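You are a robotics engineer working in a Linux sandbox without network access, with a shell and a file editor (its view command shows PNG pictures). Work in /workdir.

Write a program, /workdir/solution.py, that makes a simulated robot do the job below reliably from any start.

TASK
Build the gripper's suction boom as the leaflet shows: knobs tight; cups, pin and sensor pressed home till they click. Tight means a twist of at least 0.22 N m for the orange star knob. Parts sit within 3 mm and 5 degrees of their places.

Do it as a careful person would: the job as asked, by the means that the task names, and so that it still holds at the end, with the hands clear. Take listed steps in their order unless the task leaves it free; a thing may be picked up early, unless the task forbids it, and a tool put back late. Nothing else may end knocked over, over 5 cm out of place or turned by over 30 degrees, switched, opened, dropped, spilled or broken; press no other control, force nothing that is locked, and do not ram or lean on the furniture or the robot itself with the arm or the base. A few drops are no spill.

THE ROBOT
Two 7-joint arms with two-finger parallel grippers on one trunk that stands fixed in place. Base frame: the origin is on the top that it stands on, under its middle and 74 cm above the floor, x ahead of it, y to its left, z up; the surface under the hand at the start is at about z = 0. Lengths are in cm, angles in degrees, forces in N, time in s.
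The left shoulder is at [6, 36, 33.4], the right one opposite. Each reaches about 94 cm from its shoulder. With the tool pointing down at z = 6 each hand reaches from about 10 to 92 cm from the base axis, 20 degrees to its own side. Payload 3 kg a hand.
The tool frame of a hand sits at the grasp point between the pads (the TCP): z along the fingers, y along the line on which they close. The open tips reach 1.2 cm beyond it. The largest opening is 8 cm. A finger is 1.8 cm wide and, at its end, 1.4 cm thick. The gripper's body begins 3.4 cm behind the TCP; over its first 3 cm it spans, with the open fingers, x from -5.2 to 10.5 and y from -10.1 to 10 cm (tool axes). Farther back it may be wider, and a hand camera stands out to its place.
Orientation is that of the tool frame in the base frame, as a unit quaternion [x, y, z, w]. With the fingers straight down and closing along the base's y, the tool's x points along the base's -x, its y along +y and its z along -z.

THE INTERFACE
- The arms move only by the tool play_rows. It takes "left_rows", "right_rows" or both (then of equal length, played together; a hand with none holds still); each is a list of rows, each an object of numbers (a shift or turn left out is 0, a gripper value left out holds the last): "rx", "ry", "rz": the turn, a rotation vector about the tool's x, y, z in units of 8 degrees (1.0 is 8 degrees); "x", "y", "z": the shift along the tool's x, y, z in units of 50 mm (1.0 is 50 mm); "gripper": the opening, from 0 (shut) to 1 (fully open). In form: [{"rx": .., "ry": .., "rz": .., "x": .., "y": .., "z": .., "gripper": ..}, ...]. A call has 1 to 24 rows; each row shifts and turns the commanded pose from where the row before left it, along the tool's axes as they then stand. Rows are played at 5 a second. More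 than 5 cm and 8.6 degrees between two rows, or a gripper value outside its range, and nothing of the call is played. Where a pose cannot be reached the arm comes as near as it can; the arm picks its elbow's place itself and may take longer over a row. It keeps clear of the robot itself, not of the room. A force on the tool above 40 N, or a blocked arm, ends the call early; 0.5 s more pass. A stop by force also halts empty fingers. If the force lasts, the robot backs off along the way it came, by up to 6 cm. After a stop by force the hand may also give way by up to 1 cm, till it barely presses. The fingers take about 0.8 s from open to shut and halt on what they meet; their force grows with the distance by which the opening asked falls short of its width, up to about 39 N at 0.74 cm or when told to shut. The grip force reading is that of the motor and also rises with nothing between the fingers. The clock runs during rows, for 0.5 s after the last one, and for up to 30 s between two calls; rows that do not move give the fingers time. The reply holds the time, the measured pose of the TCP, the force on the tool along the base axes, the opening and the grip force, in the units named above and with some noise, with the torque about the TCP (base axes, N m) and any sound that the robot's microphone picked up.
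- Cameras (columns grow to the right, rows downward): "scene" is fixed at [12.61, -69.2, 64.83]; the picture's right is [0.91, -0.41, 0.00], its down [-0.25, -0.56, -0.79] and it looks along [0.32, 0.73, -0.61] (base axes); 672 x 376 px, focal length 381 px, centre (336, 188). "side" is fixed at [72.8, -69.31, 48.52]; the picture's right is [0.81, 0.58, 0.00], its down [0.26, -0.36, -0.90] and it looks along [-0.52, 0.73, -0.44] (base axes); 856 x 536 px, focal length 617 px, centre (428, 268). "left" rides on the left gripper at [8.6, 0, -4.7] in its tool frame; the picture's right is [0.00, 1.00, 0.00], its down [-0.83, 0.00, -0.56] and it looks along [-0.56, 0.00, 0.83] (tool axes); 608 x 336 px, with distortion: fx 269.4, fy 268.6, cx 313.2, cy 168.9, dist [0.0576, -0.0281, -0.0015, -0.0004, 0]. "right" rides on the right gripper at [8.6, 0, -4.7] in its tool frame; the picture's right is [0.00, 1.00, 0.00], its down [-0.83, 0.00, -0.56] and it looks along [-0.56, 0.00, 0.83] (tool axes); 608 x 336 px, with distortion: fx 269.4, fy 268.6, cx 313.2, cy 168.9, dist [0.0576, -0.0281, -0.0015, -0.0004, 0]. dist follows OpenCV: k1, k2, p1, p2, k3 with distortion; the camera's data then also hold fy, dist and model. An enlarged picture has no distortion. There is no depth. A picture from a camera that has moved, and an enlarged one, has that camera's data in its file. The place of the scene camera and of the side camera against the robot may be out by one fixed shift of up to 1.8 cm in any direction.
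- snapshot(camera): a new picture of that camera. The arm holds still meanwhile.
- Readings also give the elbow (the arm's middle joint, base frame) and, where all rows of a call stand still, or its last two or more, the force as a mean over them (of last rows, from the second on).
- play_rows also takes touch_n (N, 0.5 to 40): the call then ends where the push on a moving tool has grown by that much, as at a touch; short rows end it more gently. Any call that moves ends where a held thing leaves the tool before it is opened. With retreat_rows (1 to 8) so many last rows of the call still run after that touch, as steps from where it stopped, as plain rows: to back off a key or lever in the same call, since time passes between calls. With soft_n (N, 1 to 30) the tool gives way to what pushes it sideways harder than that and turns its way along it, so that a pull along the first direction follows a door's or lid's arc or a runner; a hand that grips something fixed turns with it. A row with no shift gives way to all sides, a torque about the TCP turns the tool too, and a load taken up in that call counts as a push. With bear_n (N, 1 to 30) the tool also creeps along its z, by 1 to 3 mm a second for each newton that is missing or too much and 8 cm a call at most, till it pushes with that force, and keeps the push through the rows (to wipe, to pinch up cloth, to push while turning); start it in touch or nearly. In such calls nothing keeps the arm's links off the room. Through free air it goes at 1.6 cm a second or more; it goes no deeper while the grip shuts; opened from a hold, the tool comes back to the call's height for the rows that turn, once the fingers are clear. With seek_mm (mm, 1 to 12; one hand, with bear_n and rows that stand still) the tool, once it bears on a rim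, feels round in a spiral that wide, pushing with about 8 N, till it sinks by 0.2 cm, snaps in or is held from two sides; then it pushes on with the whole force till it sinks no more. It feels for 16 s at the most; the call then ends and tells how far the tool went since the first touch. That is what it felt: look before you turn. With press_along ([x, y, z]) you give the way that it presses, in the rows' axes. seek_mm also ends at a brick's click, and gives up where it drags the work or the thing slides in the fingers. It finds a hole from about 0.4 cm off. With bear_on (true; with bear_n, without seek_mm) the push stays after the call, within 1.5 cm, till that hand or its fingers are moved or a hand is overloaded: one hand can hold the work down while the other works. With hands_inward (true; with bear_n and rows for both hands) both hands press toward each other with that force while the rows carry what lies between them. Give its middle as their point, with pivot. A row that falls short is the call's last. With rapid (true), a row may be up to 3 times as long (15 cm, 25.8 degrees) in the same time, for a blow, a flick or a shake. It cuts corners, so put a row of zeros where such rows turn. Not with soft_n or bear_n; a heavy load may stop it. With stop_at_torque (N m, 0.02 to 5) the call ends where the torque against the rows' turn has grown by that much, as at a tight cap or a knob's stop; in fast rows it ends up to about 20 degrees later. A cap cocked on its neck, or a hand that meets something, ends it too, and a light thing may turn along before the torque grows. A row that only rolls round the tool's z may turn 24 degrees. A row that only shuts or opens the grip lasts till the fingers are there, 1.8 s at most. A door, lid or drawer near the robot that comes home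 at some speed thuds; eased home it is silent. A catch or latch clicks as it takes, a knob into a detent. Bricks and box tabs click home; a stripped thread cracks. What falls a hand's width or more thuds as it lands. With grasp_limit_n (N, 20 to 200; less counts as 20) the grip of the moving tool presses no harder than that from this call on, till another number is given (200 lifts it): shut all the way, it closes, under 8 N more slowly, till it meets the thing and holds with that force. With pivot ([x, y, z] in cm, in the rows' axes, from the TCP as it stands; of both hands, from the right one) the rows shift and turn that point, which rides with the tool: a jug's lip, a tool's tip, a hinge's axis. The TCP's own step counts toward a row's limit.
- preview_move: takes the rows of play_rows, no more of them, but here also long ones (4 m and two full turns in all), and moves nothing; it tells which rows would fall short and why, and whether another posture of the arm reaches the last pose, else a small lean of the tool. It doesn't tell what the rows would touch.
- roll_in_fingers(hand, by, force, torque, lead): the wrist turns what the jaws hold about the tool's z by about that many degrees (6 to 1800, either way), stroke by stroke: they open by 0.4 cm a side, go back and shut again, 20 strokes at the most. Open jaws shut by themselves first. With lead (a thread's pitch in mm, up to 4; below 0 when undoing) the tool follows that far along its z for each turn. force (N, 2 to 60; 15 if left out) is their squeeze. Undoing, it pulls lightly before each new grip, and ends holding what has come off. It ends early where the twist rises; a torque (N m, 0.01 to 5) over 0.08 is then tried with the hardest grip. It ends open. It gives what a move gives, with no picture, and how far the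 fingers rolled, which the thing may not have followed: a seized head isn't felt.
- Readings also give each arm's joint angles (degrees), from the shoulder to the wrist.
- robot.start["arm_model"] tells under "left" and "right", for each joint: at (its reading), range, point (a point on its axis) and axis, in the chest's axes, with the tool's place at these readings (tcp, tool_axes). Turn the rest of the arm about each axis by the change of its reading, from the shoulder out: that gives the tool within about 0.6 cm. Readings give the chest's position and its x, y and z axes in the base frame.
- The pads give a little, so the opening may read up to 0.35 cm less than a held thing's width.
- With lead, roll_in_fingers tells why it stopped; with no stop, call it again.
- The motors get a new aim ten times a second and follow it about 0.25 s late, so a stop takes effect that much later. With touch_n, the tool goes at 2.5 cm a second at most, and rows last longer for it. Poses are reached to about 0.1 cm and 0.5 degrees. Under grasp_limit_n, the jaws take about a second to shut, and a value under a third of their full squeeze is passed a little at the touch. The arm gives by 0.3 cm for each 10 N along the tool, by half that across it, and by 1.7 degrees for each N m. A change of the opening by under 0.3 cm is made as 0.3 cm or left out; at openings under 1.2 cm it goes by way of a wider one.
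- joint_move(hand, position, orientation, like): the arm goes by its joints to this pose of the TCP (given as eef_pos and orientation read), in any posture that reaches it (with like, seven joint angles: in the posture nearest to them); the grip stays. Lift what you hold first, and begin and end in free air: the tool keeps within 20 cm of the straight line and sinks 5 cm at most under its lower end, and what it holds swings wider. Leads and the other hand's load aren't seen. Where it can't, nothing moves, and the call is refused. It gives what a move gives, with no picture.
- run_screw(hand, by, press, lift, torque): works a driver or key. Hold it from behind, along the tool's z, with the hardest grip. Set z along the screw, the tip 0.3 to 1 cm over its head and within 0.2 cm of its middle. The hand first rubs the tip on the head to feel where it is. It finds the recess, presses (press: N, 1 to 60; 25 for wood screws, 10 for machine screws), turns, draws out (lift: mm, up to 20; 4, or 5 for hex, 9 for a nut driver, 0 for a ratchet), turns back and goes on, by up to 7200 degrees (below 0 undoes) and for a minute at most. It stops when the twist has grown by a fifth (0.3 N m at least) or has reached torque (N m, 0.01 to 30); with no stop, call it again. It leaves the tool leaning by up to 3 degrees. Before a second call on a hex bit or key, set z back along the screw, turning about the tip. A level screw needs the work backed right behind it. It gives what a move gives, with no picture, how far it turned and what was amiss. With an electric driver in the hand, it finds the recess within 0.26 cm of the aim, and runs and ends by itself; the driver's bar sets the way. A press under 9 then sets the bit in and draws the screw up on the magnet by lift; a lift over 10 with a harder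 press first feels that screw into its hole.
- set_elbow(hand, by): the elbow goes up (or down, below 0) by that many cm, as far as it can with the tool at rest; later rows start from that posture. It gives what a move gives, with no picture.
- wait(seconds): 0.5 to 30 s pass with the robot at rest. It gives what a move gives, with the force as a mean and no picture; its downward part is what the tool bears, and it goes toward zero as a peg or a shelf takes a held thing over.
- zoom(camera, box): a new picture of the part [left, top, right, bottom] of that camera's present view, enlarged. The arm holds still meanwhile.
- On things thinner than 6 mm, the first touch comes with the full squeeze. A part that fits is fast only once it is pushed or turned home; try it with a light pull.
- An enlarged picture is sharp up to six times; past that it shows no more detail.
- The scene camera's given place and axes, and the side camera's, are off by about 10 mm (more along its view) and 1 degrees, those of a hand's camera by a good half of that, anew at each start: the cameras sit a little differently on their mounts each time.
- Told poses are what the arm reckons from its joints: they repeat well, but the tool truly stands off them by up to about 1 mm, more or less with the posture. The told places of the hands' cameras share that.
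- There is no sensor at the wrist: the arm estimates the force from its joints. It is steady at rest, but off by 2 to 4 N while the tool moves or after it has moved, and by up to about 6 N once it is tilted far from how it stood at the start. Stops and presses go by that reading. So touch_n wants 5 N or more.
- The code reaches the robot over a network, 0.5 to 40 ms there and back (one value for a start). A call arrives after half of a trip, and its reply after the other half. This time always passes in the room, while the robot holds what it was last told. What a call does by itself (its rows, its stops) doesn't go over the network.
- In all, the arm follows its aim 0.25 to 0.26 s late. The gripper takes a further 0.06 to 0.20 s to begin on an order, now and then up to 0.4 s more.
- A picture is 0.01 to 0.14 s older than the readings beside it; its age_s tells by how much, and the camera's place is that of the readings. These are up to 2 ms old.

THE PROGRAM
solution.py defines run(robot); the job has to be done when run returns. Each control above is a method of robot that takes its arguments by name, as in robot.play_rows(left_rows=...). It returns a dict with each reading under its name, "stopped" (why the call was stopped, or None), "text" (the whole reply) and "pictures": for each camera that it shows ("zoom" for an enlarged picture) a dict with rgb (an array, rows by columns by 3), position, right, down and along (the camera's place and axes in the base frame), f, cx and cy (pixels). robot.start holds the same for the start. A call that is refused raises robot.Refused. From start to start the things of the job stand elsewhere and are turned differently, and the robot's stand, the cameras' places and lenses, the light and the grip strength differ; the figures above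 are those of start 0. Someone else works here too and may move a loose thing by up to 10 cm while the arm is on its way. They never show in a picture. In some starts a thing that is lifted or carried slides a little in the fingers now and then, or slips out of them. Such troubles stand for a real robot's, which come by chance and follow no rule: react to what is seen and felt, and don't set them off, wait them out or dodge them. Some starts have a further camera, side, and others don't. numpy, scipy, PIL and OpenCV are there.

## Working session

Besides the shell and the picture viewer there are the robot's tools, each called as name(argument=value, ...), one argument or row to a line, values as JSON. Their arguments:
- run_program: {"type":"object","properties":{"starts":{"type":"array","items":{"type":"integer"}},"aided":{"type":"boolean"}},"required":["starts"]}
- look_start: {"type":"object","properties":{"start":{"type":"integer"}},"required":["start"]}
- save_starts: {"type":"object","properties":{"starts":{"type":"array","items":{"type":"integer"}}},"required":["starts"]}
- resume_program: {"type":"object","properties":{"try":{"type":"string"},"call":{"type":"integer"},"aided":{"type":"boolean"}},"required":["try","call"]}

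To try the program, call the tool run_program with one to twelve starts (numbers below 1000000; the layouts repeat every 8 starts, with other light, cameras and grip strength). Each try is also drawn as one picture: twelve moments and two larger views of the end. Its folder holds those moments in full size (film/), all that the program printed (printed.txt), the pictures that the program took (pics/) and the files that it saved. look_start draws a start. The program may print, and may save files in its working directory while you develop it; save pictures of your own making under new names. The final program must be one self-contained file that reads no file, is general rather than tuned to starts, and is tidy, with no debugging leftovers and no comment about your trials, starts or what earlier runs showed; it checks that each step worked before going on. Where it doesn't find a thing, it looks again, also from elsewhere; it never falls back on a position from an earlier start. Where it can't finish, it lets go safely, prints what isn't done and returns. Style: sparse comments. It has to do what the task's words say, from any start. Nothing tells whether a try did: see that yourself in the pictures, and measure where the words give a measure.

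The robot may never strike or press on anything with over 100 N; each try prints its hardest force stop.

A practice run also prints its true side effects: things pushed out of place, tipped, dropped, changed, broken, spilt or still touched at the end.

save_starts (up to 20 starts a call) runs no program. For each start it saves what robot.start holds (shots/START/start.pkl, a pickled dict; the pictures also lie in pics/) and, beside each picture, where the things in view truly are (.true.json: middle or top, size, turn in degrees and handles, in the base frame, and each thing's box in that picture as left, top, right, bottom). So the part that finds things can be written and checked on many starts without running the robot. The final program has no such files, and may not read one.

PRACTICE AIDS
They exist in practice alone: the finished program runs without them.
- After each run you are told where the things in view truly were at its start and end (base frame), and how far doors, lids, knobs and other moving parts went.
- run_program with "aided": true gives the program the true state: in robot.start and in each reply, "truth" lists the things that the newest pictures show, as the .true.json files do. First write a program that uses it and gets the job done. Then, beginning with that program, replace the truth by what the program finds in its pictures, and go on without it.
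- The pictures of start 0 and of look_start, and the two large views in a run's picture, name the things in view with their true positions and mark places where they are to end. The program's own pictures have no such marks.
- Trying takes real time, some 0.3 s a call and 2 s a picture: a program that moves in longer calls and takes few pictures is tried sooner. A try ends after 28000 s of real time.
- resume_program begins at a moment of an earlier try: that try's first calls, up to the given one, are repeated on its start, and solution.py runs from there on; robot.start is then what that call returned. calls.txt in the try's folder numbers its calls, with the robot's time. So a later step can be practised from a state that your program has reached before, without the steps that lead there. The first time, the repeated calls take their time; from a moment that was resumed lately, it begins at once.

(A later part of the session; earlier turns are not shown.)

```bash
cd /workdir && sed -n '700,730p;860,984p' runs/060_start127/log.txt | grep -v PIC | cut -c1-175; grep -n "KNOB_WIDTHS" dev/p*.py
```

```text
711 1107    l 2  [37.97, 36.93, 2.28] yaw -99 lean 0 F [-0.5, 0.7, 0.6] Tz 0.01 op 4.12 0.1 E [23 34 62] sw -5 q3 1  
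712 1109    l 3 {'grasp_limit_n': 200} [37.96, 36.93, 2.27] yaw -99 lean 0 F [-0.5, 0.6, 0.6] Tz 0.01 op 2.99 28.0 E [23 34 62] sw -5 q3 1  
713 1109 NOTE knob [-0.02  0.02  0.  ] [ 0.47  1.   17.85]
714 1110    l 5  [38.0, 36.95, 3.78] yaw -99 lean 0 F [-1.1, 0.4, -1.6] Tz -0.25 op 2.99 27.9 E [20 33 63] sw -5 q3 -7  
715 1112    l 4  [38.01, 36.96, 8.26] yaw -99 lean 0 F [-0.4, -0.3, -3.0] Tz -0.21 op 2.99 28.2 E [14 37 65] sw 1 q3 -36  
716 1113    l 0 JM [38.01, 36.97, 8.25] yaw -99 lean 0 F [-0.4, -0.3, -3.0] Tz -0.22 op 2.99 28.0 E [14 37 65] sw 1 q3 -36  
717 1114    l 0 JM [38.01, 36.96, 8.25] yaw -99 lean 0 F [-0.5, -0.3, -3.1] Tz -0.22 op 2.99 28.2 E [14 37 65] sw 1 q3 -36  
718 1115    l 0 JM [38.02, 36.96, 8.25] yaw -99 lean 0 F [-0.4, -0.3, -3.2] Tz -0.2 op 2.99 28.5 E [14 37 65] sw 1 q3 -36  
719 1117    l 0 JM [38.02, 36.96, 8.25] yaw -99 lean 0 F [0.9, 0.0, -2.4] Tz -0.2 op 2.99 27.6 E [14 36 65] sw 0 q3 -10  
719 1117 SWING 4 [ 33.  -1. -36. 170.  -3.  11. -98.] [  -0.   -1.   -2.  170.   -1.   11. -100.]
721 1122    l 22  [29.96, -2.54, 13.47] yaw -121 lean 0 F [-0.1, 0.6, -0.9] Tz 0.07 op 2.99 28.0 E [13 27 64] sw 2 q3 20  
722 1123    l 3  [29.97, -2.53, 13.47] yaw -121 lean 0 F [-0.1, 0.7, -0.9] Tz 0.07 op 2.99 28.2 E [13 27 64] sw 2 q3 20  
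723 1123 HOLD knob [ 0.62  1.   58.95] [-0.02 -0.01  0.02] [-0.01 -0.26  0.  ] [ 0.62  1.   60.  ]
724 1125    l 4 {'touch_n': 10} [29.96, -2.52, 11.85] yaw -121 lean 0 F [0.3, -0.3, 0.1] Tz 0.09 op 2.99 28.8 E [14 26 64] sw 3 q3 19  
725 1128    l 15 {'touch_n': 6.0} [30.03, -2.51, 11.22] yaw -121 lean 0 F [-1.1, 0.6, 0.4] Tz 0.04 op 2.99 28.2 E [15 26 63] sw 4 q3 19 stopped in row 9 (left hand): TOUCH 
725 1128 HEIGHT knob 0 0.75
726 1130    l 7  [29.92, -2.55, 11.17] yaw -145 lean 0 F [-1.5, -3.6, -0.4] Tz 0.09 op 2.99 27.6 E [15 26 63] sw 4 q3 22  
727 1131    l 6  [29.92, -2.54, 11.18] yaw -145 lean 0 F [1.5, -8.1, -13.9] Tz 0.09 op 2.99 28.2 E [15 26 63] sw 4 q3 22  
727 1131 PULL 0.01
728 1132    l 3  [29.92, -2.54, 11.18] yaw -145 lean 0 F [-0.8, -3.9, -2.5] Tz 0.1 op 2.99 28.7 E [15 26 63] sw 4 q3 22  
729 1134    l 3  [29.92, -2.55, 11.17] yaw -145 lean 0 F [-0.9, 0.1, -0.2] Tz 0.07 op 4.19 0.0 E [15 26 63] sw 4 q3 22  
730 1135    l 2  [29.92, -2.55, 11.17] yaw -144 lean 0 F [-1.2, -0.2, -0.2] Tz 0.07 op 4.19 0.0 E [15 26 63] sw 4 q3 22  
731 1137    l 3 {'grasp_limit_n': 24} [29.92, -2.55, 11.17] yaw -144 lean 0 F [-1.3, 0.1, -0.2] Tz 0.07 op 3.01 22.2 E [15 26 63] sw 4 q3 22  
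732 1138    l 5  [29.91, -2.52, 11.16] yaw -180 lean 0 F [-0.7, 1.0, 1.4] Tz -0.14 op 3.01 21.5 E [15 27 63] sw 6 q3 28  
732 1138 STROKE 35.89701093659164 3.01 3.01
733 1140    l 3  [29.91, -2.52, 11.15] yaw -180 lean 0 F [-0.5, 0.6, 1.4] Tz -0.11 op 4.19 0.0 E [15 27 63] sw 6 q3 28  
734 1142    l 9  [29.93, -2.51, 11.12] yaw -120 lean 0 F [-0.1, 0.1, -0.2] Tz -0.02 op 4.19 0.0 E [15 26 63] sw 4 q3 20  
735 1144    l 3 {'grasp_limit_n': 24} [29.95, -2.53, 11.12] yaw -120 lean 0 F [3.1, -1.2, 0.0] Tz 0.0 op 3.01 22.1 E [15 26 63] sw 4 q3 20  
736 1146    l 8  [29.96, -2.52, 11.1] yaw -180 lean 0 F [2.2, -0.3, 0.2] Tz -0.05 op 3.01 21.3 E [16 27 63] sw 6 q3 29  
840 1336    l 9  [29.9, -2.5, 10.6] yaw -120 lean 0 F [0.3, -0.3, -1.4] Tz -0.14 op 4.19 0.0 E [15 26 63] sw 4 q3 20  
841 1338    l 3 {'grasp_limit_n': 24} [29.98, -2.51, 10.61] yaw -120 lean 0 F [2.4, -0.9, -1.2] Tz -0.23 op 3.01 22.1 E [15 26 63] sw 4 q3 20  
842 1339    l 4  [29.97, -2.51, 10.6] yaw -150 lean 0 F [2.2, -1.6, 0.6] Tz -0.14 op 3.01 22.4 E [15 26 63] sw 5 q3 24  
843 1341    l 4  [29.97, -2.51, 10.59] yaw -180 lean 0 F [1.3, -1.2, -0.2] Tz 0.11 op 3.01 21.6 E [16 26 63] sw 6 q3 26  
843 1341 STROKE 1655.8970109365916 3.01 3.01
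844 1342    l 3  [29.87, -2.47, 10.57] yaw 180 lean 0 F [-0.8, -0.3, -0.7] Tz 0.08 op 4.19 0.0 E [16 26 63] sw 6 q3 26  
845 1344    l 9  [29.92, -2.5, 10.56] yaw -120 lean 0 F [-1.6, 0.7, -0.9] Tz -0.16 op 4.19 0.0 E [15 26 63] sw 4 q3 18  
846 1346    l 3 {'grasp_limit_n': 24} [29.97, -2.54, 10.59] yaw -120 lean 0 F [2.3, -0.5, -1.0] Tz -0.19 op 3.01 21.8 E [15 26 63] sw 4 q3 18  
847 1347    l 4  [29.96, -2.53, 10.58] yaw -150 lean 0 F [2.5, -2.3, -1.4] Tz -0.1 op 3.01 21.8 E [15 26 63] sw 5 q3 23  
848 1349    l 4  [29.96, -2.52, 10.57] yaw -180 lean 0 F [1.9, -2.0, 0.0] Tz -0.19 op 3.01 21.4 E [16 26 63] sw 6 q3 28  
848 1349 STROKE 1715.8970109365916 3.01 3.01
849 1350    l 3  [29.86, -2.49, 10.53] yaw -180 lean 0 F [0.2, -1.0, 0.1] Tz -0.23 op 4.19 0.0 E [16 26 63] sw 6 q3 28  
850 1352    l 9  [29.89, -2.53, 10.5] yaw -120 lean 0 F [-0.9, 0.0, -0.9] Tz -0.18 op 4.19 0.1 E [15 26 63] sw 4 q3 20  
851 1354    l 3 {'grasp_limit_n': 24} [29.95, -2.55, 10.54] yaw -120 lean 0 F [1.6, -2.0, -2.4] Tz -0.2 op 3.01 22.4 E [15 26 63] sw 4 q3 20  
852 1355    l 4  [29.93, -2.54, 10.53] yaw -150 lean 0 F [-1.0, -1.7, 0.0] Tz -0.01 op 3.01 22.2 E [16 26 63] sw 5 q3 24  
853 1356    l 4  [29.93, -2.52, 10.52] yaw -180 lean 0 F [-0.3, 0.5, -0.5] Tz -0.19 op 3.01 22.3 E [16 26 63] sw 6 q3 26  
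853 1356 STROKE 1775.8970109365916 3.01 3.01
854 1358    l 3  [29.93, -2.52, 10.51] yaw -180 lean 0 F [-0.6, 0.2, -0.6] Tz -0.13 op 4.19 0.1 E [16 26 63] sw 6 q3 26  
855 1360    l 9  [29.92, -2.5, 10.53] yaw -120 lean 0 F [-0.5, 0.4, -1.0] Tz -0.04 op 4.19 0.1 E [15 26 63] sw 4 q3 18  
856 1362    l 3 {'grasp_limit_n': 24} [29.96, -2.53, 10.53] yaw -120 lean 0 F [1.9, -1.1, -0.6] Tz -0.07 op 3.01 22.3 E [15 26 63] sw 4 q3 18  
857 1363    l 4  [29.96, -2.52, 10.52] yaw -150 lean 0 F [2.4, -2.0, -1.0] Tz -0.23 op 3.01 22.4 E [15 26 63] sw 5 q3 22  
858 1364    l 4  [29.96, -2.52, 10.51] yaw -180 lean 0 F [2.8, -0.8, 0.1] Tz -0.09 op 3.01 22.1 E [16 26 63] sw 6 q3 27  
858 1364 STROKE 1835.8970109365916 3.01 3.01
859 1366    l 3  [29.88, -2.48, 10.51] yaw -180 lean 0 F [0.7, -0.3, 0.2] Tz -0.08 op 4.19 0.1 E [16 26 63] sw 6 q3 27  
860 1368    l 9  [29.92, -2.47, 10.48] yaw -120 lean 0 F [-1.1, 0.4, 0.0] Tz -0.07 op 4.19 0.0 E [15 26 63] sw 4 q3 19  
861 1370    l 3 {'grasp_limit_n': 24} [29.98, -2.51, 10.48] yaw -120 lean 0 F [1.9, -1.1, -1.2] Tz -0.08 op 3.01 22.0 E [15 26 63] sw 4 q3 19  
862 1371    l 4  [29.99, -2.51, 10.47] yaw -150 lean 0 F [3.7, -0.6, 0.0] Tz -0.16 op 3.01 22.4 E [16 26 63] sw 5 q3 24  
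863 1372    l 4  [29.89, -2.51, 10.48] yaw -179 lean 0 F [2.3, -2.4, 0.0] Tz 0.51 op 3.11 25.4 E [16 26 63] sw 6 q3 25  
863 1372 STROKE 1895.8970109365916 3.01 3.11
864 1374    l 3  [29.89, -2.51, 10.47] yaw 180 lean 0 F [-0.3, 0.1, 0.4] Tz -0.26 op 4.21 0.0 E [16 26 63] sw 6 q3 26  
865 1376    l 9  [29.91, -2.5, 10.48] yaw -120 lean 0 F [-0.3, -0.1, -0.4] Tz -0.07 op 4.21 0.2 E [15 26 63] sw 4 q3 18  
866 1378    l 3 {'grasp_limit_n': 24} [29.96, -2.54, 10.48] yaw -120 lean 0 F [2.6, -1.2, -0.1] Tz 0.05 op 3.13 21.8 E [15 26 63] sw 4 q3 18  
866 1378 ASKANCE 3.13 52.380952380952394
867 1379    l 3  [29.95, -2.54, 10.47] yaw -119 lean 0 F [-0.7, 0.4, -1.0] Tz -0.11 op 4.12 0.1 E [15 26 63] sw 4 q3 18  
868 1381    l 8  [29.89, -2.53, 10.48] yaw -172 lean 0 F [-0.6, 1.6, -1.2] Tz -0.11 op 4.12 0.0 E [16 26 63] sw 6 q3 26  
869 1383    l 3 {'grasp_limit_n': 24} [29.89, -2.54, 10.48] yaw -172 lean 0 F [-1.5, 2.2, 0.3] Tz -0.05 op 3.01 21.8 E [16 26 63] sw 6 q3 26  
870 1384    l 1  [29.88, -2.53, 10.48] yaw -179 lean 0 F [-0.5, 0.6, -1.6] Tz 0.7 op 3.11 25.0 E [16 26 63] sw 6 q3 27  
870 1384 STROKE 1903.5160585556393 3.01 3.11
871 1385    l 3  [29.88, -2.53, 10.47] yaw -180 lean 0 F [-0.5, 0.2, -1.4] Tz -0.02 op 4.21 0.0 E [16 26 63] sw 6 q3 27  
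872 1387    l 9  [29.9, -2.53, 10.48] yaw -120 lean 0 F [-0.3, 0.6, -1.6] Tz -0.07 op 4.21 0.0 E [15 26 63] sw 4 q3 20  
873 1389    l 3 {'grasp_limit_n': 24} [29.94, -2.56, 10.49] yaw -120 lean 0 F [1.0, -0.4, -1.5] Tz 0.02 op 3.13 21.3 E [15 26 63] sw 4 q3 19  
873 1389 ASKANCE 3.13 7.619047619047606
874 1390    l 3  [29.85, -2.52, 10.49] yaw -120 lean 0 F [0.3, 1.4, -1.6] Tz -0.09 op 4.12 0.0 E [15 26 63] sw 4 q3 20  
875 1391    l 2  [29.92, -2.42, 10.47] yaw -128 lean 0 F [-0.4, 0.4, 0.3] Tz -0.02 op 4.12 0.1 E [15 26 63] sw 5 q3 21  
876 1392    l 3 {'grasp_limit_n': 24} [29.92, -2.58, 10.49] yaw -127 lean 0 F [2.0, -2.6, 0.9] Tz 0.01 op 3.26 21.5 E [15 26 63] sw 5 q3 20  
876 1392 ASKANCE 3.26 51.904761904761905
877 1394    l 3  [29.92, -2.58, 10.49] yaw -127 lean 0 F [0.0, 0.5, -0.1] Tz -0.08 op 4.16 0.0 E [15 26 63] sw 5 q3 20  
878 1396    l 7  [29.95, -2.5, 10.47] yaw -172 lean 0 F [-0.6, 1.0, -0.7] Tz 0.11 op 4.16 0.2 E [16 26 63] sw 6 q3 27  
879 1398    l 3 {'grasp_limit_n': 24} [29.96, -2.53, 10.47] yaw -172 lean 0 F [2.3, 0.1, 0.1] Tz 0.16 op 3.01 21.8 E [16 26 63] sw 6 q3 27  
880 1399    l 2  [29.96, -2.53, 10.48] yaw -179 lean 0 F [2.6, -1.3, -0.4] Tz 0.72 op 3.11 24.5 E [16 26 63] sw 7 q3 28  
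880 1399 STROKE 1911.6112966508774 3.01 3.11
881 1400    l 3  [29.87, -2.5, 10.51] yaw 180 lean 0 F [-0.3, 0.1, -0.5] Tz -0.02 op 4.21 0.0 E [16 26 63] sw 7 q3 29  
882 1402    l 9  [29.91, -2.5, 10.54] yaw -120 lean 0 F [-0.6, -0.2, -1.4] Tz 0.02 op 4.21 0.0 E [15 26 63] sw 5 q3 21  
883 1404    l 3 {'grasp_limit_n': 24} [29.98, -2.52, 10.53] yaw -119 lean 0 F [2.5, 0.8, 1.2] Tz -0.07 op 3.11 22.1 E [15 26 63] sw 5 q3 21  
883 1404 ASKANCE 3.11 6.666666666666653
884 1405    l 3  [29.89, -2.48, 10.55] yaw -120 lean 0 F [-0.5, 0.5, -0.3] Tz 0.01 op 4.12 0.0 E [15 26 63] sw 4 q3 21  
885 1406    l 2  [29.93, -2.54, 10.52] yaw -127 lean 0 F [-1.0, 1.5, -0.8] Tz 0.15 op 4.12 0.2 E [15 26 63] sw 5 q3 22  
886 1407    l 3 {'grasp_limit_n': 24} [29.94, -2.56, 10.51] yaw -126 lean 0 F [2.1, -0.2, -0.2] Tz 0.1 op 3.24 21.7 E [15 26 63] sw 5 q3 22  
886 1407 ASKANCE 3.24 52.38095238095235
887 1410    l 3  [29.94, -2.56, 10.51] yaw -126 lean 0 F [-0.6, 0.4, -1.7] Tz 0.1 op 4.25 0.0 E [15 26 63] sw 5 q3 22  
888 1412    l 7  [29.94, -2.46, 10.48] yaw -172 lean 0 F [0.5, -0.1, -1.3] Tz -0.17 op 4.25 0.0 E [16 26 63] sw 7 q3 29  
889 1413    l 3 {'grasp_limit_n': 24} [29.94, -2.51, 10.48] yaw -172 lean 0 F [1.7, -1.9, -1.5] Tz -0.19 op 3.01 22.1 E [16 26 63] sw 7 q3 29  
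890 1414    l 1  [29.98, -2.51, 10.49] yaw -179 lean 0 F [2.1, -2.0, -1.1] Tz 0.65 op 3.11 24.6 E [16 26 63] sw 7 q3 30  
890 1414 STROKE 1919.2303442699251 3.01 3.11
891 1415    l 3  [29.89, -2.48, 10.49] yaw 180 lean 0 F [-0.4, -0.3, -1.0] Tz -0.13 op 4.21 0.1 E [16 26 63] sw 7 q3 30  
892 1418    l 9  [29.89, -2.5, 10.44] yaw -120 lean 0 F [-1.6, -0.2, -1.2] Tz -0.06 op 4.21 0.2 E [15 26 63] sw 5 q3 22  
893 1419    l 3 {'grasp_limit_n': 24} [29.97, -2.54, 10.44] yaw -120 lean 0 F [2.0, -1.0, -0.4] Tz 0.14 op 3.11 22.6 E [15 26 63] sw 5 q3 22  
893 1419 ASKANCE 3.11 6.666666666666653
894 1420    l 3  [29.86, -2.49, 10.44] yaw -120 lean 0 F [0.4, 0.4, -1.4] Tz 0.02 op 4.12 0.0 E [15 26 63] sw 5 q3 22  
895 1421    l 2  [29.86, -2.49, 10.44] yaw -126 lean 0 F [0.7, 1.0, -0.4] Tz -0.07 op 4.12 0.0 E [15 26 63] sw 5 q3 23  
896 1423    l 3 {'grasp_limit_n': 24} [29.93, -2.57, 10.44] yaw -126 lean 0 F [2.6, -3.2, -2.0] Tz 0.27 op 3.22 21.8 E [15 26 63] sw 5 q3 23  
896 1423 ASKANCE 3.22 53.80952380952379
897 1424    l 3  [29.94, -2.57, 10.44] yaw -126 lean 0 F [-1.1, 0.2, -1.6] Tz -0.04 op 4.23 0.1 E [15 26 63] sw 5 q3 23  
898 1426    l 7  [29.93, -2.49, 10.44] yaw -174 lean 0 F [0.3, -0.2, -1.5] Tz -0.1 op 4.23 0.1 E [16 26 63] sw 7 q3 30  
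899 1428    l 3 {'grasp_limit_n': 24} [29.93, -2.52, 10.44] yaw -174 lean 0 F [0.9, -0.9, -1.2] Tz -0.1 op 3.01 21.9 E [16 26 63] sw 7 q3 30  
900 1429    l 1  [30.01, -2.55, 10.46] yaw -179 lean 0 F [0.8, -0.4, -1.6] Tz 0.46 op 3.1 24.7 E [17 26 63] sw 7 q3 31  
900 1429 STROKE 1925.4208204604013 3.01 3.1
901 1430    l 3  [29.89, -2.48, 10.46] yaw -180 lean 0 F [-0.3, 1.2, -1.4] Tz -0.1 op 4.19 0.1 E [17 26 63] sw 7 q3 31  
902 1432    l 9  [29.91, -2.49, 10.5] yaw -120 lean 0 F [-0.5, -0.5, -0.5] Tz 0.07 op 4.19 0.1 E [16 26 63] sw 5 q3 23  
903 1434    l 3 {'grasp_limit_n': 24} [29.98, -2.49, 10.5] yaw -120 lean 0 F [1.3, -1.8, -0.8] Tz 0.12 op 3.11 21.5 E [16 26 63] sw 5 q3 23  
903 1434 ASKANCE 3.11 6.666666666666653
904 1436    l 3  [29.91, -2.45, 10.51] yaw -120 lean 0 F [-0.2, 0.0, -2.3] Tz 0.09 op 4.21 0.0 E [15 26 63] sw 5 q3 23  
905 1436    l 2  [29.92, -2.45, 10.51] yaw -127 lean 0 F [-0.3, -0.4, -1.7] Tz -0.15 op 4.21 0.1 E [16 26 63] sw 5 q3 24  
906 1438    l 3 {'grasp_limit_n': 24} [29.98, -2.52, 10.5] yaw -127 lean 0 F [2.4, -0.8, -0.6] Tz 0.0 op 3.24 22.1 E [16 26 63] sw 5 q3 24  
906 1438 ASKANCE 3.24 52.38095238095235
907 1440    l 3  [29.94, -2.46, 10.49] yaw -127 lean 0 F [0.3, 0.0, -2.3] Tz -0.16 op 4.23 0.2 E [16 26 63] sw 6 q3 24  
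908 1442    l 7  [29.94, -2.43, 10.52] yaw -172 lean 0 F [-0.1, 1.2, 0.5] Tz -0.1 op 4.23 0.1 E [16 27 63] sw 7 q3 31  
909 1443    l 3 {'grasp_limit_n': 24} [29.87, -2.53, 10.49] yaw -172 lean 0 F [-0.2, 1.4, 0.8] Tz -0.09 op 3.01 22.2 E [16 26 63] sw 7 q3 31  
910 1444    l 1  [29.87, -2.52, 10.49] yaw -179 lean 0 F [-0.5, 1.3, -1.7] Tz 0.4 op 3.1 24.8 E [17 27 63] sw 8 q3 32  
910 1444 STROKE 1933.039868079449 3.01 3.1
911 1445    l 3  [29.87, -2.52, 10.49] yaw -180 lean 0 F [0.4, 0.2, -1.6] Tz -0.18 op 4.19 0.2 E [17 27 63] sw 8 q3 32  
912 1448    l 9  [29.88, -2.5, 10.44] yaw -120 lean 0 F [0.7, 0.3, -1.3] Tz -0.26 op 4.19 0.0 E [16 26 63] sw 5 q3 24  
913 1449    l 3 {'grasp_limit_n': 24} [29.96, -2.52, 10.46] yaw -120 lean 0 F [1.5, -1.4, -1.5] Tz -0.22 op 3.11 22.0 E [16 26 63] sw 5 q3 24  
913 1449 ASKANCE 3.11 6.666666666666653
914 1450    l 3  [29.89, -2.49, 10.46] yaw -120 lean 0 F [-0.2, 0.3, -1.7] Tz -0.24 op 4.21 0.0 E [16 26 63] sw 5 q3 24  
915 1451    l 2  [29.89, -2.49, 10.46] yaw -127 lean 0 F [0.3, 1.0, -1.8] Tz -0.16 op 4.21 0.0 E [16 26 63] sw 6 q3 25  
916 1453    l 3 {'grasp_limit_n': 24} [29.93, -2.56, 10.5] yaw -126 lean 0 F [1.7, -1.3, -1.7] Tz -0.16 op 3.22 21.8 E [16 26 63] sw 6 q3 25  
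916 1453 ASKANCE 3.22 53.80952380952379
917 1455    l 3  [29.93, -2.56, 10.49] yaw -126 lean 0 F [-0.2, 1.9, -2.0] Tz -0.17 op 4.23 0.1 E [16 26 63] sw 6 q3 25  
918 1456    l 7  [29.93, -2.48, 10.5] yaw -174 lean 0 F [0.2, 0.3, -1.6] Tz -0.21 op 4.23 0.0 E [17 27 63] sw 8 q3 33  
919 1458    l 3 {'grasp_limit_n': 24} [29.94, -2.52, 10.5] yaw -173 lean 0 F [-0.4, 0.8, -0.8] Tz -0.33 op 3.01 21.9 E [17 27 63] sw 8 q3 33  
920 1459    l 1  [29.96, -2.52, 10.5] yaw -179 lean 0 F [0.2, -0.8, -1.3] Tz 0.48 op 3.1 24.4 E [17 27 63] sw 8 q3 34  
920 1459 STROKE 1939.2303442699251 3.01 3.1
921 1460    l 3  [29.87, -2.48, 10.49] yaw 180 lean 0 F [-0.4, -1.0, -0.7] Tz -0.21 op 4.19 0.1 E [17 27 63] sw 8 q3 34  
922 1462    l 9  [29.86, -2.51, 10.44] yaw -120 lean 0 F [0.6, 0.5, -1.3] Tz -0.1 op 4.19 0.0 E [16 26 63] sw 6 q3 25  
923 1464    l 3 {'grasp_limit_n': 24} [29.93, -2.56, 10.46] yaw -120 lean 0 F [3.8, -2.5, -0.1] Tz 0.0 op 3.11 21.9 E [16 26 63] sw 6 q3 25  
923 1464 ASKANCE 3.11 6.666666666666653
924 1466    l 3  [29.94, -2.56, 10.46] yaw -120 lean 0 F [-0.2, 0.3, -0.6] Tz -0.15 op 4.21 0.1 E [16 26 63] sw 6 q3 25  
925 1468    l 6  [29.87, -2.49, 15.5] yaw -120 lean 0 F [-1.3, -0.7, -2.6] Tz -0.24 op 4.21 0.0 E [12 28 65] sw 1 q3 28  
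926 1468 CONFIRM knob [ 0.02 -0.01  0.09] [ 0.66  1.   16.65]
928 1474    l 24  [37.88, 30.98, 54.86] yaw -19 lean 0 F [0.1, -0.1, -1.1] Tz -0.11 op 4.21 0.0 E [-8 35 63] sw -7 q3 7  
929 1476    l 6  [35.83, 36.0, 62.01] yaw -0 lean 0 F [0.1, -0.7, -0.6] Tz -0.15 op 4.21 0.0 E [-7 33 63] sw -5 q3 4  
931 1477    r 0 JM [35.91, -36.03, 62.01] yaw 0 lean 0 F [-1.0, -2.8, -2.8] Tz 0.12 op 4.14 0.0 E [ -6 -42  63] sw -13 q3 -10  
932 1478    r 0 JM [35.91, -36.03, 62.0] yaw 0 lean 0 F [-0.9, -1.6, -2.1] Tz 0.14 op 4.14 0.0 E [ -7 -39  63] sw -7 q3 -6  
933 1479    r 0 JM [35.92, -35.99, 61.99] yaw 0 lean 0 F [-0.7, -2.3, -1.7] Tz 0.15 op 4.14 0.0 E [ -7 -36  63] sw -1 q3 -0  
933 1479 SWING 3 [ 29. -41. -15. 110. -10. 109.  14.] [  1. -38.  -0. 111.  -0. 107.   0.]
935 1484    r 22  [35.17, -10.28, 20.39] yaw 45 lean 34 F [-0.5, -1.5, -1.0] Tz 0.1 op 4.14 0.1 E [ 14 -30  64] sw -2 q3 22  
936 1484 EXAMINE arm [ 30.   -13.53   5.2   -0.     0.  ] -> [ 30.01 -13.63   5.2    0.4    0.  ] [ 0.44  1.   57.46]
938 1490    r 24  [38.81, 13.32, 15.21] yaw 145 lean 23 F [1.2, -2.1, -1.1] Tz 0.18 op 4.14 0.0 E [ 20 -22  59] sw -15 q3 29  
939 1492    r 10  [37.56, 22.72, 13.32] yaw -180 lean 34 F [-0.4, -1.5, -1.6] Tz 0.25 op 4.14 0.1 E [ 21 -17  55] sw -20 q3 27  
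941 1492 EXAMINE knob [42.17 22.72  0.   37.69  0.  ] -> [42.24 22.7   0.   37.56  0.  ] [ 0.66  1.   10.95]
dev/p5_plan.py:16:KNOB_WIDTHS = {0: 2.97, 10: 3.18, 20: 3.32, 30: 3.4}
dev/p5_plan.py:37:            result += [Grasp(0, z, KNOB_WIDTHS[abs(off)], spin + off, tilt, 0, stroke, cost + abs(off) / 15, use)
dev/p6_job.py:551:                square = (square + (-1) ** len(mishaps) * np.interp(snug, [*KNOB_WIDTHS.values()], [*KNOB_WIDTHS])) % 60
```

```bash
cd /workdir && sed -n '236,262p' runs/060_start126/log.txt | cut -c1-420
```

```text
257 375    l 12  [35.92, 35.94, 62.12] yaw 0 lean 0 F [1.9, -1.9, -1.2] Tz -0.16 op 2.6 0.0 E [-6 42 63] sw 12 q3 -10  
260 380    r 22  [34.43, -36.9, 15.73] yaw -60 lean 34 F [-1.4, -0.8, 1.5] Tz -0.28 op 2.6 0.0 E [  7 -38  66] sw -2 q3 -11  
261 380 PIC p0261 right f 270
262 380 PIC p0262 right f 627
262 380 EXAMINE block [ 32.31 -33.36   0.     2.03   0.  ] -> [ 32.3  -33.39   0.     2.12   0.  ] [ 0.54  0.99 63.51]
263 380 PLAN block right stage 17.74 [  1.9    3.     0.3  300.   -12.     0.     0.     3.48] drag 0 lean 12 12 [0. 0. 1.] [ 33.24 -37.79   0.     2.12   0.  ]
265 388    r 17  [33.99, -32.68, 10.35] yaw -57 lean 12 F [0.0, -0.6, 0.5] Tz -0.03 op 0.37 0.1 E [  8 -35  66] sw 1 q3 3  
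266 388 PIC p0266 right f 460
266 388 LAST [0.04 0.04] [ 0.5   0.85 44.66]
267 389    r 1  [33.99, -32.69, 10.35] yaw -57 lean 12 F [0.0, -0.6, 0.4] Tz -0.04 op 0.37 0.1 E [  8 -35  66] sw 1 q3 3  
268 393    r 15 {'touch_n': 8} [33.96, -32.73, 4.59] yaw -58 lean 12 F [-0.3, 0.9, 0.3] Tz -0.15 op 0.37 0.1 E [ 17 -34  64] sw 4 q3 5  
269 394    r 10 {'bear_n': 9, 'bear_on': True} [33.93, -32.74, 4.42] yaw -58 lean 12 F [-0.1, -0.4, 0.8] Tz -0.03 op 0.37 0.1 E [ 18 -34  64] sw 4 q3 5 stopped in row 3 (right hand): the force on the tool passed its limit at 40 N (the readings are from after the stop) 
270 394    r 24 {'bear_n': 9, 'bear_on': True} [33.92, -32.78, 4.54] yaw -58 lean 12 F [1.0, -0.3, -1.2] Tz -0.08 op 0.37 0.1 E [ 18 -34  64] sw 4 q3 5 stopped in row 2 (right hand): the force on the tool passed its limit at 45 N (the readings are from after the stop) 
271 396    r 7  [33.94, -32.78, 10.36] yaw -58 lean 12 F [-1.0, -1.6, -1.1] Tz -0.19 op 0.37 0.2 E [  8 -36  66] sw 1 q3 3  
273 401    r 17  [34.34, -36.98, 15.7] yaw -60 lean 34 F [-0.9, -0.7, 0.7] Tz -0.19 op 0.37 0.0 E [  7 -38  66] sw -2 q3 -11  
274 401 PIC p0274 right f 270
275 401 PIC p0275 right f 627
275 401 EXAMINE block [ 32.36 -33.39   0.     2.19   0.  ] -> [ 32.31 -33.38   0.     2.06   0.  ] [ 0.53  0.99 63.51]
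278 407    r 3  [34.34, -36.98, 15.71] yaw -60 lean 34 F [-0.9, -0.8, 0.7] Tz -0.18 op 0.37 0.1 E [  7 -38  66] sw -2 q3 -11  
279 407 PIC p0279 right f 270
280 407 PIC p0280 right f 627
280 407 EXAMINE block [ 32.31 -33.38   0.     2.06   0.  ] -> [ 32.31 -33.39   0.     2.02   0.  ] [ 0.53  0.99 63.51]
281 407 PLAN block right stage 17.73 [  1.9    3.     0.3  300.   -12.     0.     0.     3.48] drag 0 lean 12 12 [0. 0. 1.] [ 33.25 -37.79   0.     2.02   0.  ]
283 415    r 17  [33.86, -32.78, 10.28] yaw -58 lean 12 F [-2.1, -0.5, 0.3] Tz -0.13 op 0.37 0.1 E [  8 -36  66] sw 1 q3 3  
284 415 PIC p0284 right f 462
284 415 LAST [0.01 0.02] [ 0.48  0.87 45.53]
285 416    r 1  [33.87, -32.77, 10.29] yaw -58 lean 12 F [-2.1, -0.6, 0.3] Tz -0.13 op 0.37 0.1 E [  8 -36  66] sw 1 q3 3  
```

```bash
cd /workdir && cat runs/05*/log.txt runs/060*/log.txt 2>/dev/null | awk '$3=="STROKE"{d=sprintf("%.2f",$6-$5); k=($4>1850?"end":($4>1500?"late":"early")); c[k" "d]++} END{for(x in c)print x,c[x]}' | sort; echo; cat runs/05*/log.txt runs/060*/log.txt | awk '$3=="TIGHT"{printf "%.0f/%.2f ",$4,$5}'; echo; echo; for f in runs/04[5-9]*/log.txt runs/05*/log.txt runs/060*/log.txt; do grep -H "bear_n" $f | sed 's/runs.//; s/.log.txt//; s/{.bear_n[^}]*}//; s/Tz.*q3 -*[0-9]*//; s/the force on the tool passed its//' | cut -c1-150; done | head -90
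```

```text
early -0.01 11
early -0.02 36
early -0.03 7
early -0.04 4
early -0.05 1
early 0.00 2248
early 0.01 11
end 0.00 1
end 0.04 1
end 0.09 3
end 0.10 4
late -0.01 14
late -0.02 9
late -0.03 3
late 0.00 531
late 0.01 4

1896/0.30 1896/0.34 1906/0.34 1896/0.34 1896/0.36 1896/0.36 1896/0.36 1896/0.36 1896/0.37 1896/0.37 1896/0.35 1896/0.36 1886/0.27 1897/0.34 1906/0.31 1886/0.24 1896/0.34 1896/0.31 1896/0.35 1906/0.33 1896/0.37 1896/0.35 1895/0.35 1896/0.37 1896/0.37 1896/0.37 1896/0.37 1896/0.37 1896/0.34 1896/0.34 1896/0.34 1886/0.28 1896/0.31 1896/0.33 1896/0.34 1896/0.33 1896/0.30 1896/0.31 1896/0.31 1886/0.19 1896/0.35 1896/0.35 1906/0.35 1896/0.35 1906/0.30 1896/0.34 1896/0.34 1896/0.34 1896/0.37 1896/0.37 1896/0.34 1886/0.25 1896/0.36 1896/0.33 1896/0.34 1893/0.31 1896/0.35 1896/0.32 1886/0.25 1896/0.32 1896/0.36 1896/0.36 1896/0.36 1896/0.36 1896/0.37 1896/0.33 1896/0.33 1892/0.33 1896/0.34 1896/0.34 1896/0.34 1886/0.30 1896/0.38 1896/0.38 1896/0.38 1896/0.36 1896/0.23 1906/0.37 1906/0.34 1886/0.17 1896/0.30 1896/0.32 1906/0.34 1895/0.27 1896/0.33 1896/0.35 1900/0.38 1896/0.35 1896/0.35 1896/0.34 1896/0.35 1896/0.35 1896/0.29 1896/0.28 1896/0.28 1886/0.16 1896/0.30 1896/0.33 1896/0.33 1886/0.21 1896/0.34 1896/0.34 1896/0.34 1896/0.34 1896/0.33 1896/0.34 1893/0.32 1906/0.34 1896/0.32 1896/0.34 1896/0.32 1896/0.32 1896/0.36 1896/0.36 1896/0.36 1886/0.28 1896/0.34 1886/0.18 1906/0.34 1896/0.31 1896/0.34 1896/0.34 1896/0.34 1896/0.32 1896/0.30 1896/0.34 1886/0.19 1905/0.34 1896/0.34 1886/0.26 1896/0.30 

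047_start81:638 658    l 10  [24.35, -9.88, 4.38] yaw -114 lean 12 F [-2.6, 2.2, 11.2]   
047_start81:639 663    l 24  [21.2, -8.5, 4.38] yaw -114 lean 12 F [0.8, -0.6, 8.5]   
047_start81:640 668    l 24  [17.91, -7.11, 4.37] yaw -114 lean 12 F [3.1, -1.0, 7.4]   
047_start81:641 670    l 7  [17.16, -6.75, 4.38] yaw -114 lean 12 F [2.5, -0.5, 8.1]   
049_start85:267 373    l 10  [28.97, -39.66, 4.58] yaw 129 lean 14 F [-2.1, 2.3, 8.1]   
049_start85:268 378    l 22  [31.72, -39.1, 4.55] yaw 128 lean 14 F [-4.5, -2.5, 10.6]   
050_start86:489 662    r 10  [34.02, -32.97, 4.47] yaw -58 lean 24 F [0.6, -2.3, 10.5]   
050_start86:490 668    r 24  [34.74, -36.24, 4.51] yaw -58 lean 24 F [-0.3, 1.7, 13.0]   
050_start86:491 670    r 7  [34.95, -37.17, 4.49] yaw -58 lean 24 F [0.2, 1.4, 13.8]   
050_start87:372 443    l 10  [30.24, -25.87, 4.37] yaw -83 lean 12 F [0.0, 2.0, 11.0]   
050_start87:373 449    l 24  [33.57, -26.98, 4.37] yaw -83 lean 12 F [-3.0, 2.0, 9.9]   
050_start87:374 451    l 7  [34.4, -27.28, 4.38] yaw -83 lean 12 F [-3.1, -0.1, 10.0]   
050_start88:274 402    l 10  [26.57, -27.72, 4.68] yaw -87 lean 18 F [1.4, -0.5, 8.4]   
050_start88:275 407    l 22  [26.11, -24.88, 4.69] yaw -88 lean 18 F [0.5, -4.3, 8.3]   
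050_start89:554 574    l 10  [24.32, -9.99, 4.4] yaw -114 lean 12 F [-1.9, -1.7, 6.5]   
050_start89:555 579    l 24  [21.21, -8.65, 4.4] yaw -114 lean 12 F [1.1, -1.0, 9.6]   
050_start89:556 585    l 24  [17.97, -7.16, 4.4] yaw -114 lean 12 F [0.9, -1.7, 8.7]   
050_start89:557 587    l 7  [17.1, -6.79, 4.42] yaw -114 lean 12 F [1.5, -2.7, 8.2]   
052_start93:569 2039    l 10  [28.97, -39.63, 4.56] yaw 129 lean 14 F [-1.3, 0.5, 9.1]   
052_start93:570 2043    l 21  [31.87, -38.99, 4.56] yaw 129 lean 14 F [-1.5, -2.6, 11.0]   
053_start101:300 405    l 10  [29.38, -40.23, 4.68] yaw 126 lean 18 F [0.9, 1.8, 9.7]   
053_start101:301 411    l 24  [32.75, -40.79, 4.66] yaw 126 lean 18 F [-4.3, 0.8, 9.0]   
053_start101:302 415    l 17  [35.2, -40.99, 4.66] yaw 126 lean 19 F [-3.2, 0.1, 8.7]   
053_start102:389 463    r 10  [33.81, -32.74, 4.36] yaw -58 lean 12 F [0.9, 0.3, 7.3]   
053_start102:390 469    r 24  [34.56, -36.12, 4.38] yaw -58 lean 12 F [-0.5, 5.2, 13.1]   
053_start102:391 471    r 7  [34.7, -37.0, 4.38] yaw -58 lean 12 F [-0.7, 3.2, 10.0]   
053_start104:312 389    l 10  [26.69, -27.55, 4.71] yaw -88 lean 18 F [0.4, 2.4, 9.8]   
053_start104:313 394    l 22  [26.15, -24.71, 4.71] yaw -88 lean 18 F [2.4, -3.2, 7.6]   
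053_start105:479 698    l 10  [24.41, -9.93, 4.37] yaw -114 lean 12 F [-0.9, -0.4, 8.6]   
053_start105:480 703    l 24  [21.19, -8.52, 4.37] yaw -114 lean 12 F [1.3, -0.6, 9.4]   
053_start105:481 708    l 24  [18.05, -7.16, 4.37] yaw -113 lean 12 F [4.6, -2.7, 10.6]   
053_start105:482 710    l 7  [17.17, -6.75, 4.38] yaw -113 lean 12 F [3.9, -1.1, 8.5]   
053_start94:341 393    r 10  [33.63, -32.73, 4.4] yaw -58 lean 12 F [0.8, 0.3, -0.5]  stopped in row 3 (right hand):  limit at 40 N (the readings are 
053_start94:342 398    r 24  [34.45, -36.14, 4.38] yaw -57 lean 12 F [0.4, 4.2, 8.5]   
053_start94:343 400    r 7  [34.6, -36.99, 4.37] yaw -58 lean 12 F [-0.8, 4.3, 9.2]   
053_start95:365 478    l 10  [30.2, -25.88, 4.42] yaw -83 lean 12 F [-1.9, 1.9, 8.6]   
053_start95:366 484    l 24  [33.54, -27.11, 4.4] yaw -83 lean 11 F [-5.9, 4.3, 11.5]   
053_start95:367 485    l 7  [34.35, -27.34, 4.4] yaw -83 lean 11 F [-5.1, 4.5, 9.5]   
053_start96:389 529    l 10  [26.62, -27.73, 4.74] yaw -88 lean 18 F [2.3, -3.2, 8.0]   
053_start96:390 534    l 22  [26.06, -24.88, 4.72] yaw -88 lean 18 F [0.8, -5.9, 8.2]   
053_start97:367 484    l 10  [24.39, -9.86, 4.36] yaw -114 lean 12 F [0.3, 2.6, 10.1]   
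053_start97:368 489    l 24  [21.19, -8.45, 4.34] yaw -114 lean 12 F [2.4, -3.6, 8.5]   
053_start97:369 494    l 24  [17.96, -7.06, 4.35] yaw -114 lean 12 F [3.0, -3.4, 7.2]   
053_start97:370 496    l 7  [17.15, -6.74, 4.35] yaw -114 lean 12 F [3.6, -3.2, 8.4]   
053_start98:318 420    l 10  [29.66, -27.44, 4.75] yaw -112 lean 18 F [2.2, 1.1, 9.1]   
053_start98:319 425    l 24  [27.69, -24.57, 4.77] yaw -112 lean 18 F [2.6, 0.8, 6.1]   
053_start98:320 427    l 8  [27.17, -23.73, 4.78] yaw -112 lean 18 F [2.0, 0.5, 5.7]   
057_start117:357 437    l 10  [28.93, -39.64, 4.65] yaw 129 lean 14 F [-1.3, 1.6, 9.3]   
057_start117:358 442    l 21  [31.65, -39.19, 4.64] yaw 128 lean 14 F [-5.9, -3.2, 11.3]   
060_start118:323 393    r 10  [33.92, -32.69, 4.38] yaw -58 lean 12 F [0.9, 0.8, 8.3]   
060_start118:324 398    r 24  [34.6, -35.99, 4.37] yaw -58 lean 12 F [-1.7, 5.2, 13.1]   
060_start118:325 400    r 8  [34.78, -36.97, 4.39] yaw -58 lean 12 F [-1.0, 6.0, 10.7]   
060_start119:480 635    l 10  [30.31, -25.96, 4.5] yaw -83 lean 12 F [-2.9, 4.6, 10.0]   
060_start119:481 641    l 24  [33.54, -27.1, 4.48] yaw -83 lean 11 F [-3.2, 1.4, 11.3]   
060_start119:482 643    l 7  [34.41, -27.36, 4.49] yaw -83 lean 11 F [-2.9, 2.2, 10.3]   
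060_start120:254 392    l 10  [26.68, -27.69, 4.68] yaw -87 lean 18 F [0.3, 2.0, 9.8]   
060_start120:255 397    l 22  [26.17, -24.84, 4.7] yaw -88 lean 18 F [-0.4, -3.0, 9.0]   
060_start121:510 500    l 10  [24.29, -9.91, 4.36] yaw -114 lean 12 F [-1.7, 0.5, 8.9]   
060_start121:511 506    l 24  [21.18, -8.46, 4.36] yaw -113 lean 11 F [3.2, -1.9, 7.8]   
060_start121:512 511    l 24  [17.98, -7.14, 4.34] yaw -113 lean 11 F [3.3, -1.9, 10.5]   
060_start121:513 513    l 7  [17.18, -6.73, 4.37] yaw -113 lean 11 F [3.4, -0.6, 10.2]   
060_start125:251 400    l 10  [29.0, -39.69, 4.56] yaw 129 lean 14 F [1.0, 3.1, 8.8]   
060_start125:252 405    l 21  [31.8, -39.08, 4.57] yaw 129 lean 14 F [-1.6, 3.2, 10.5]   
060_start126:269 394    r 10  [33.93, -32.74, 4.42] yaw -58 lean 12 F [-0.1, -0.4, 0.8]  stopped in row 3 (right hand):  limit at 40 N (the readings a
060_start126:270 394    r 24  [33.92, -32.78, 4.54] yaw -58 lean 12 F [1.0, -0.3, -1.2]  stopped in row 2 (right hand):  limit at 45 N (the readings a
060_start126:287 422    r 10  [33.8, -32.73, 4.39] yaw -58 lean 12 F [-4.6, -0.7, 8.6]   
060_start126:288 427    r 24  [34.61, -36.03, 4.39] yaw -58 lean 12 F [-0.6, 6.5, 9.3]   
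060_start126:289 430    r 8  [34.82, -36.96, 4.38] yaw -58 lean 12 F [-1.3, 5.7, 12.0]   
060_start127:430 566    l 10  [30.24, -25.93, 4.41] yaw -83 lean 12 F [-0.7, 0.9, 7.5]   
060_start127:431 571    l 24  [33.52, -27.02, 4.41] yaw -83 lean 12 F [-5.1, 1.9, 12.0]   
060_start127:432 573    l 7  [34.45, -27.31, 4.39] yaw -83 lean 12 F [-4.6, 1.4, 10.6]   
060_start128:315 407    l 10  [26.55, -27.56, 4.58] yaw -87 lean 18 F [0.0, 3.1, 10.1]   
060_start128:316 412    l 22  [25.98, -24.76, 4.61] yaw -88 lean 18 F [1.0, -2.5, 8.6]   
060_start129:561 527    l 10  [24.34, -9.93, 4.37] yaw -114 lean 12 F [-2.6, 2.6, 9.7]   
060_start129:562 532    l 24  [21.24, -8.63, 4.36] yaw -114 lean 12 F [2.2, -0.9, 8.5]   
060_start129:563 538    l 24  [18.0, -7.19, 4.37] yaw -114 lean 12 F [1.8, -2.2, 9.9]   
060_start129:564 540    l 7  [17.14, -6.84, 4.38] yaw -114 lean 12 F [2.2, -2.0, 8.6]   
```

```bash
cd /workdir && for f in runs/04[5-9]*/log.txt runs/05*/log.txt runs/060*/log.txt; do grep -H "passed its limit\|blocked\|leant" $f | sed 's/runs.//; s/.log.txt//; s/Tz.*q3 -*[0-9]*//; s/the force on the tool passed its//' | cut -c1-210; done | head -50; sed -n 286,292p runs/060_start126/log.txt | cut -c1-200
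```

```text
047_start71:987 1472    r 6  [31.1, -12.63, 10.81] yaw 38 lean 13 F [-11.7, -4.5, 9.4]  stopped in row 2 (right hand):  limit at 48 N (the readings are from after the stop) 
047_start71:988 1473 TROUBLE the right hand was stopped: stopped in row 2 (right hand):  limit at 48 N (the readings are from after the stop); the commanded pose is now the measured one
049_start71:1073 1651    r 15 {'touch_n': 6.0} [29.97, -13.58, 11.2] yaw 60 lean 0 F [-0.6, -1.2, 2.5]  stopped in row 9 (right hand):  limit at 62 N (the readings are from after the stop) 
049_start84:789 1351    r 15 {'touch_n': 6.0} [30.0, -8.45, 11.22] yaw 180 lean 0 F [-1.2, -0.1, -0.4]  stopped in row 9 (right hand):  limit at 57 N (the readings are from after the stop) 
053_start102:106 155    r 13 {'touch_n': 6.0} [42.48, -14.7, 4.05] yaw 30 lean 49 F [0.7, -0.6, 0.7]   {'the right wrist leant on something, up to 7 N': ''}
053_start103:261 309    l 20  [54.35, 49.04, 5.34] yaw 0 lean 45 F [1.3, -0.7, -1.0]  stopped in row 20 (left hand): the arm was blocked {'the left forearm leant on something, up to 16 N': ''}
053_start103:262 311 TROUBLE the left hand was stopped: stopped in row 20 (left hand): the arm was blocked; the commanded pose is now the measured one
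053_start94:341 393    r 10 {'bear_n': 9, 'bear_on': True} [33.63, -32.73, 4.4] yaw -58 lean 12 F [0.8, 0.3, -0.5]  stopped in row 3 (right hand):  limit at 40 N (the readings are from after the stop) 
053_start98:862 1246    r 3  [55.85, -45.16, 2.51] yaw 45 lean 0 F [0.7, 4.2, 1.9]  stopped in row 1 (right hand):  limit at 40 N (the readings are from after the stop) 
057_start117:379 478    l 22  [47.29, 8.53, 39.17] yaw -127 lean 23 F [-1.8, -0.8, -0.6]  stopped in row 2 (left hand): the arm was blocked (forearm on something outside) {'the left forearm leant on something, 
057_start117:380 483 TROUBLE the left hand was stopped: stopped in row 2 (left hand): the arm was blocked (forearm on something outside); the commanded pose is now the measured one
060_start126:269 394    r 10 {'bear_n': 9, 'bear_on': True} [33.93, -32.74, 4.42] yaw -58 lean 12 F [-0.1, -0.4, 0.8]  stopped in row 3 (right hand):  limit at 40 N (the readings are from after the stop) 
060_start126:270 394    r 24 {'bear_n': 9, 'bear_on': True} [33.92, -32.78, 4.54] yaw -58 lean 12 F [1.0, -0.3, -1.2]  stopped in row 2 (right hand):  limit at 45 N (the readings are from after the stop) 
311 464    l 1  [33.24, -37.59, 9.12] yaw 150 lean 0 F [-0.6, 0.4, 1.4] Tz -0.07 op 6.91 0.1 E [21  8 39] sw 29 q3 27  
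312 466    l 12 {'touch_n': 8} [33.24, -37.59, 3.21] yaw 150 lean 0 F [1.1, -0.3, 1.4] Tz -0.01 op 6.91 0.1 E [21  7 35] sw 31 q3 26  
313 467    l 2  [33.24, -37.59, 3.23] yaw 150 lean 0 F [1.1, -0.2, 1.3] Tz -0.02 op 6.91 0.0 E [21  7 35] sw 31 q3 26  
314 469    l 3 {'grasp_limit_n': 200} [33.24, -37.6, 3.17] yaw 150 lean 0 F [0.5, 0.1, 1.8] Tz -0.07 op 3.56 43.1 E [21  7 36] sw 32 q3 26  
315 469 PIC p0315 left f 336
315 469 NOTE block [-0.22  0.16  0.  ] [ 0.39  0.7  34.51]
316 471    l 5  [33.25, -37.59, 4.64] yaw 150 lean 0 F [1.2, -0.5, -0.5] Tz -0.09 op 3.56 43.0 E [21  7 37] sw 31 q3 26  
```

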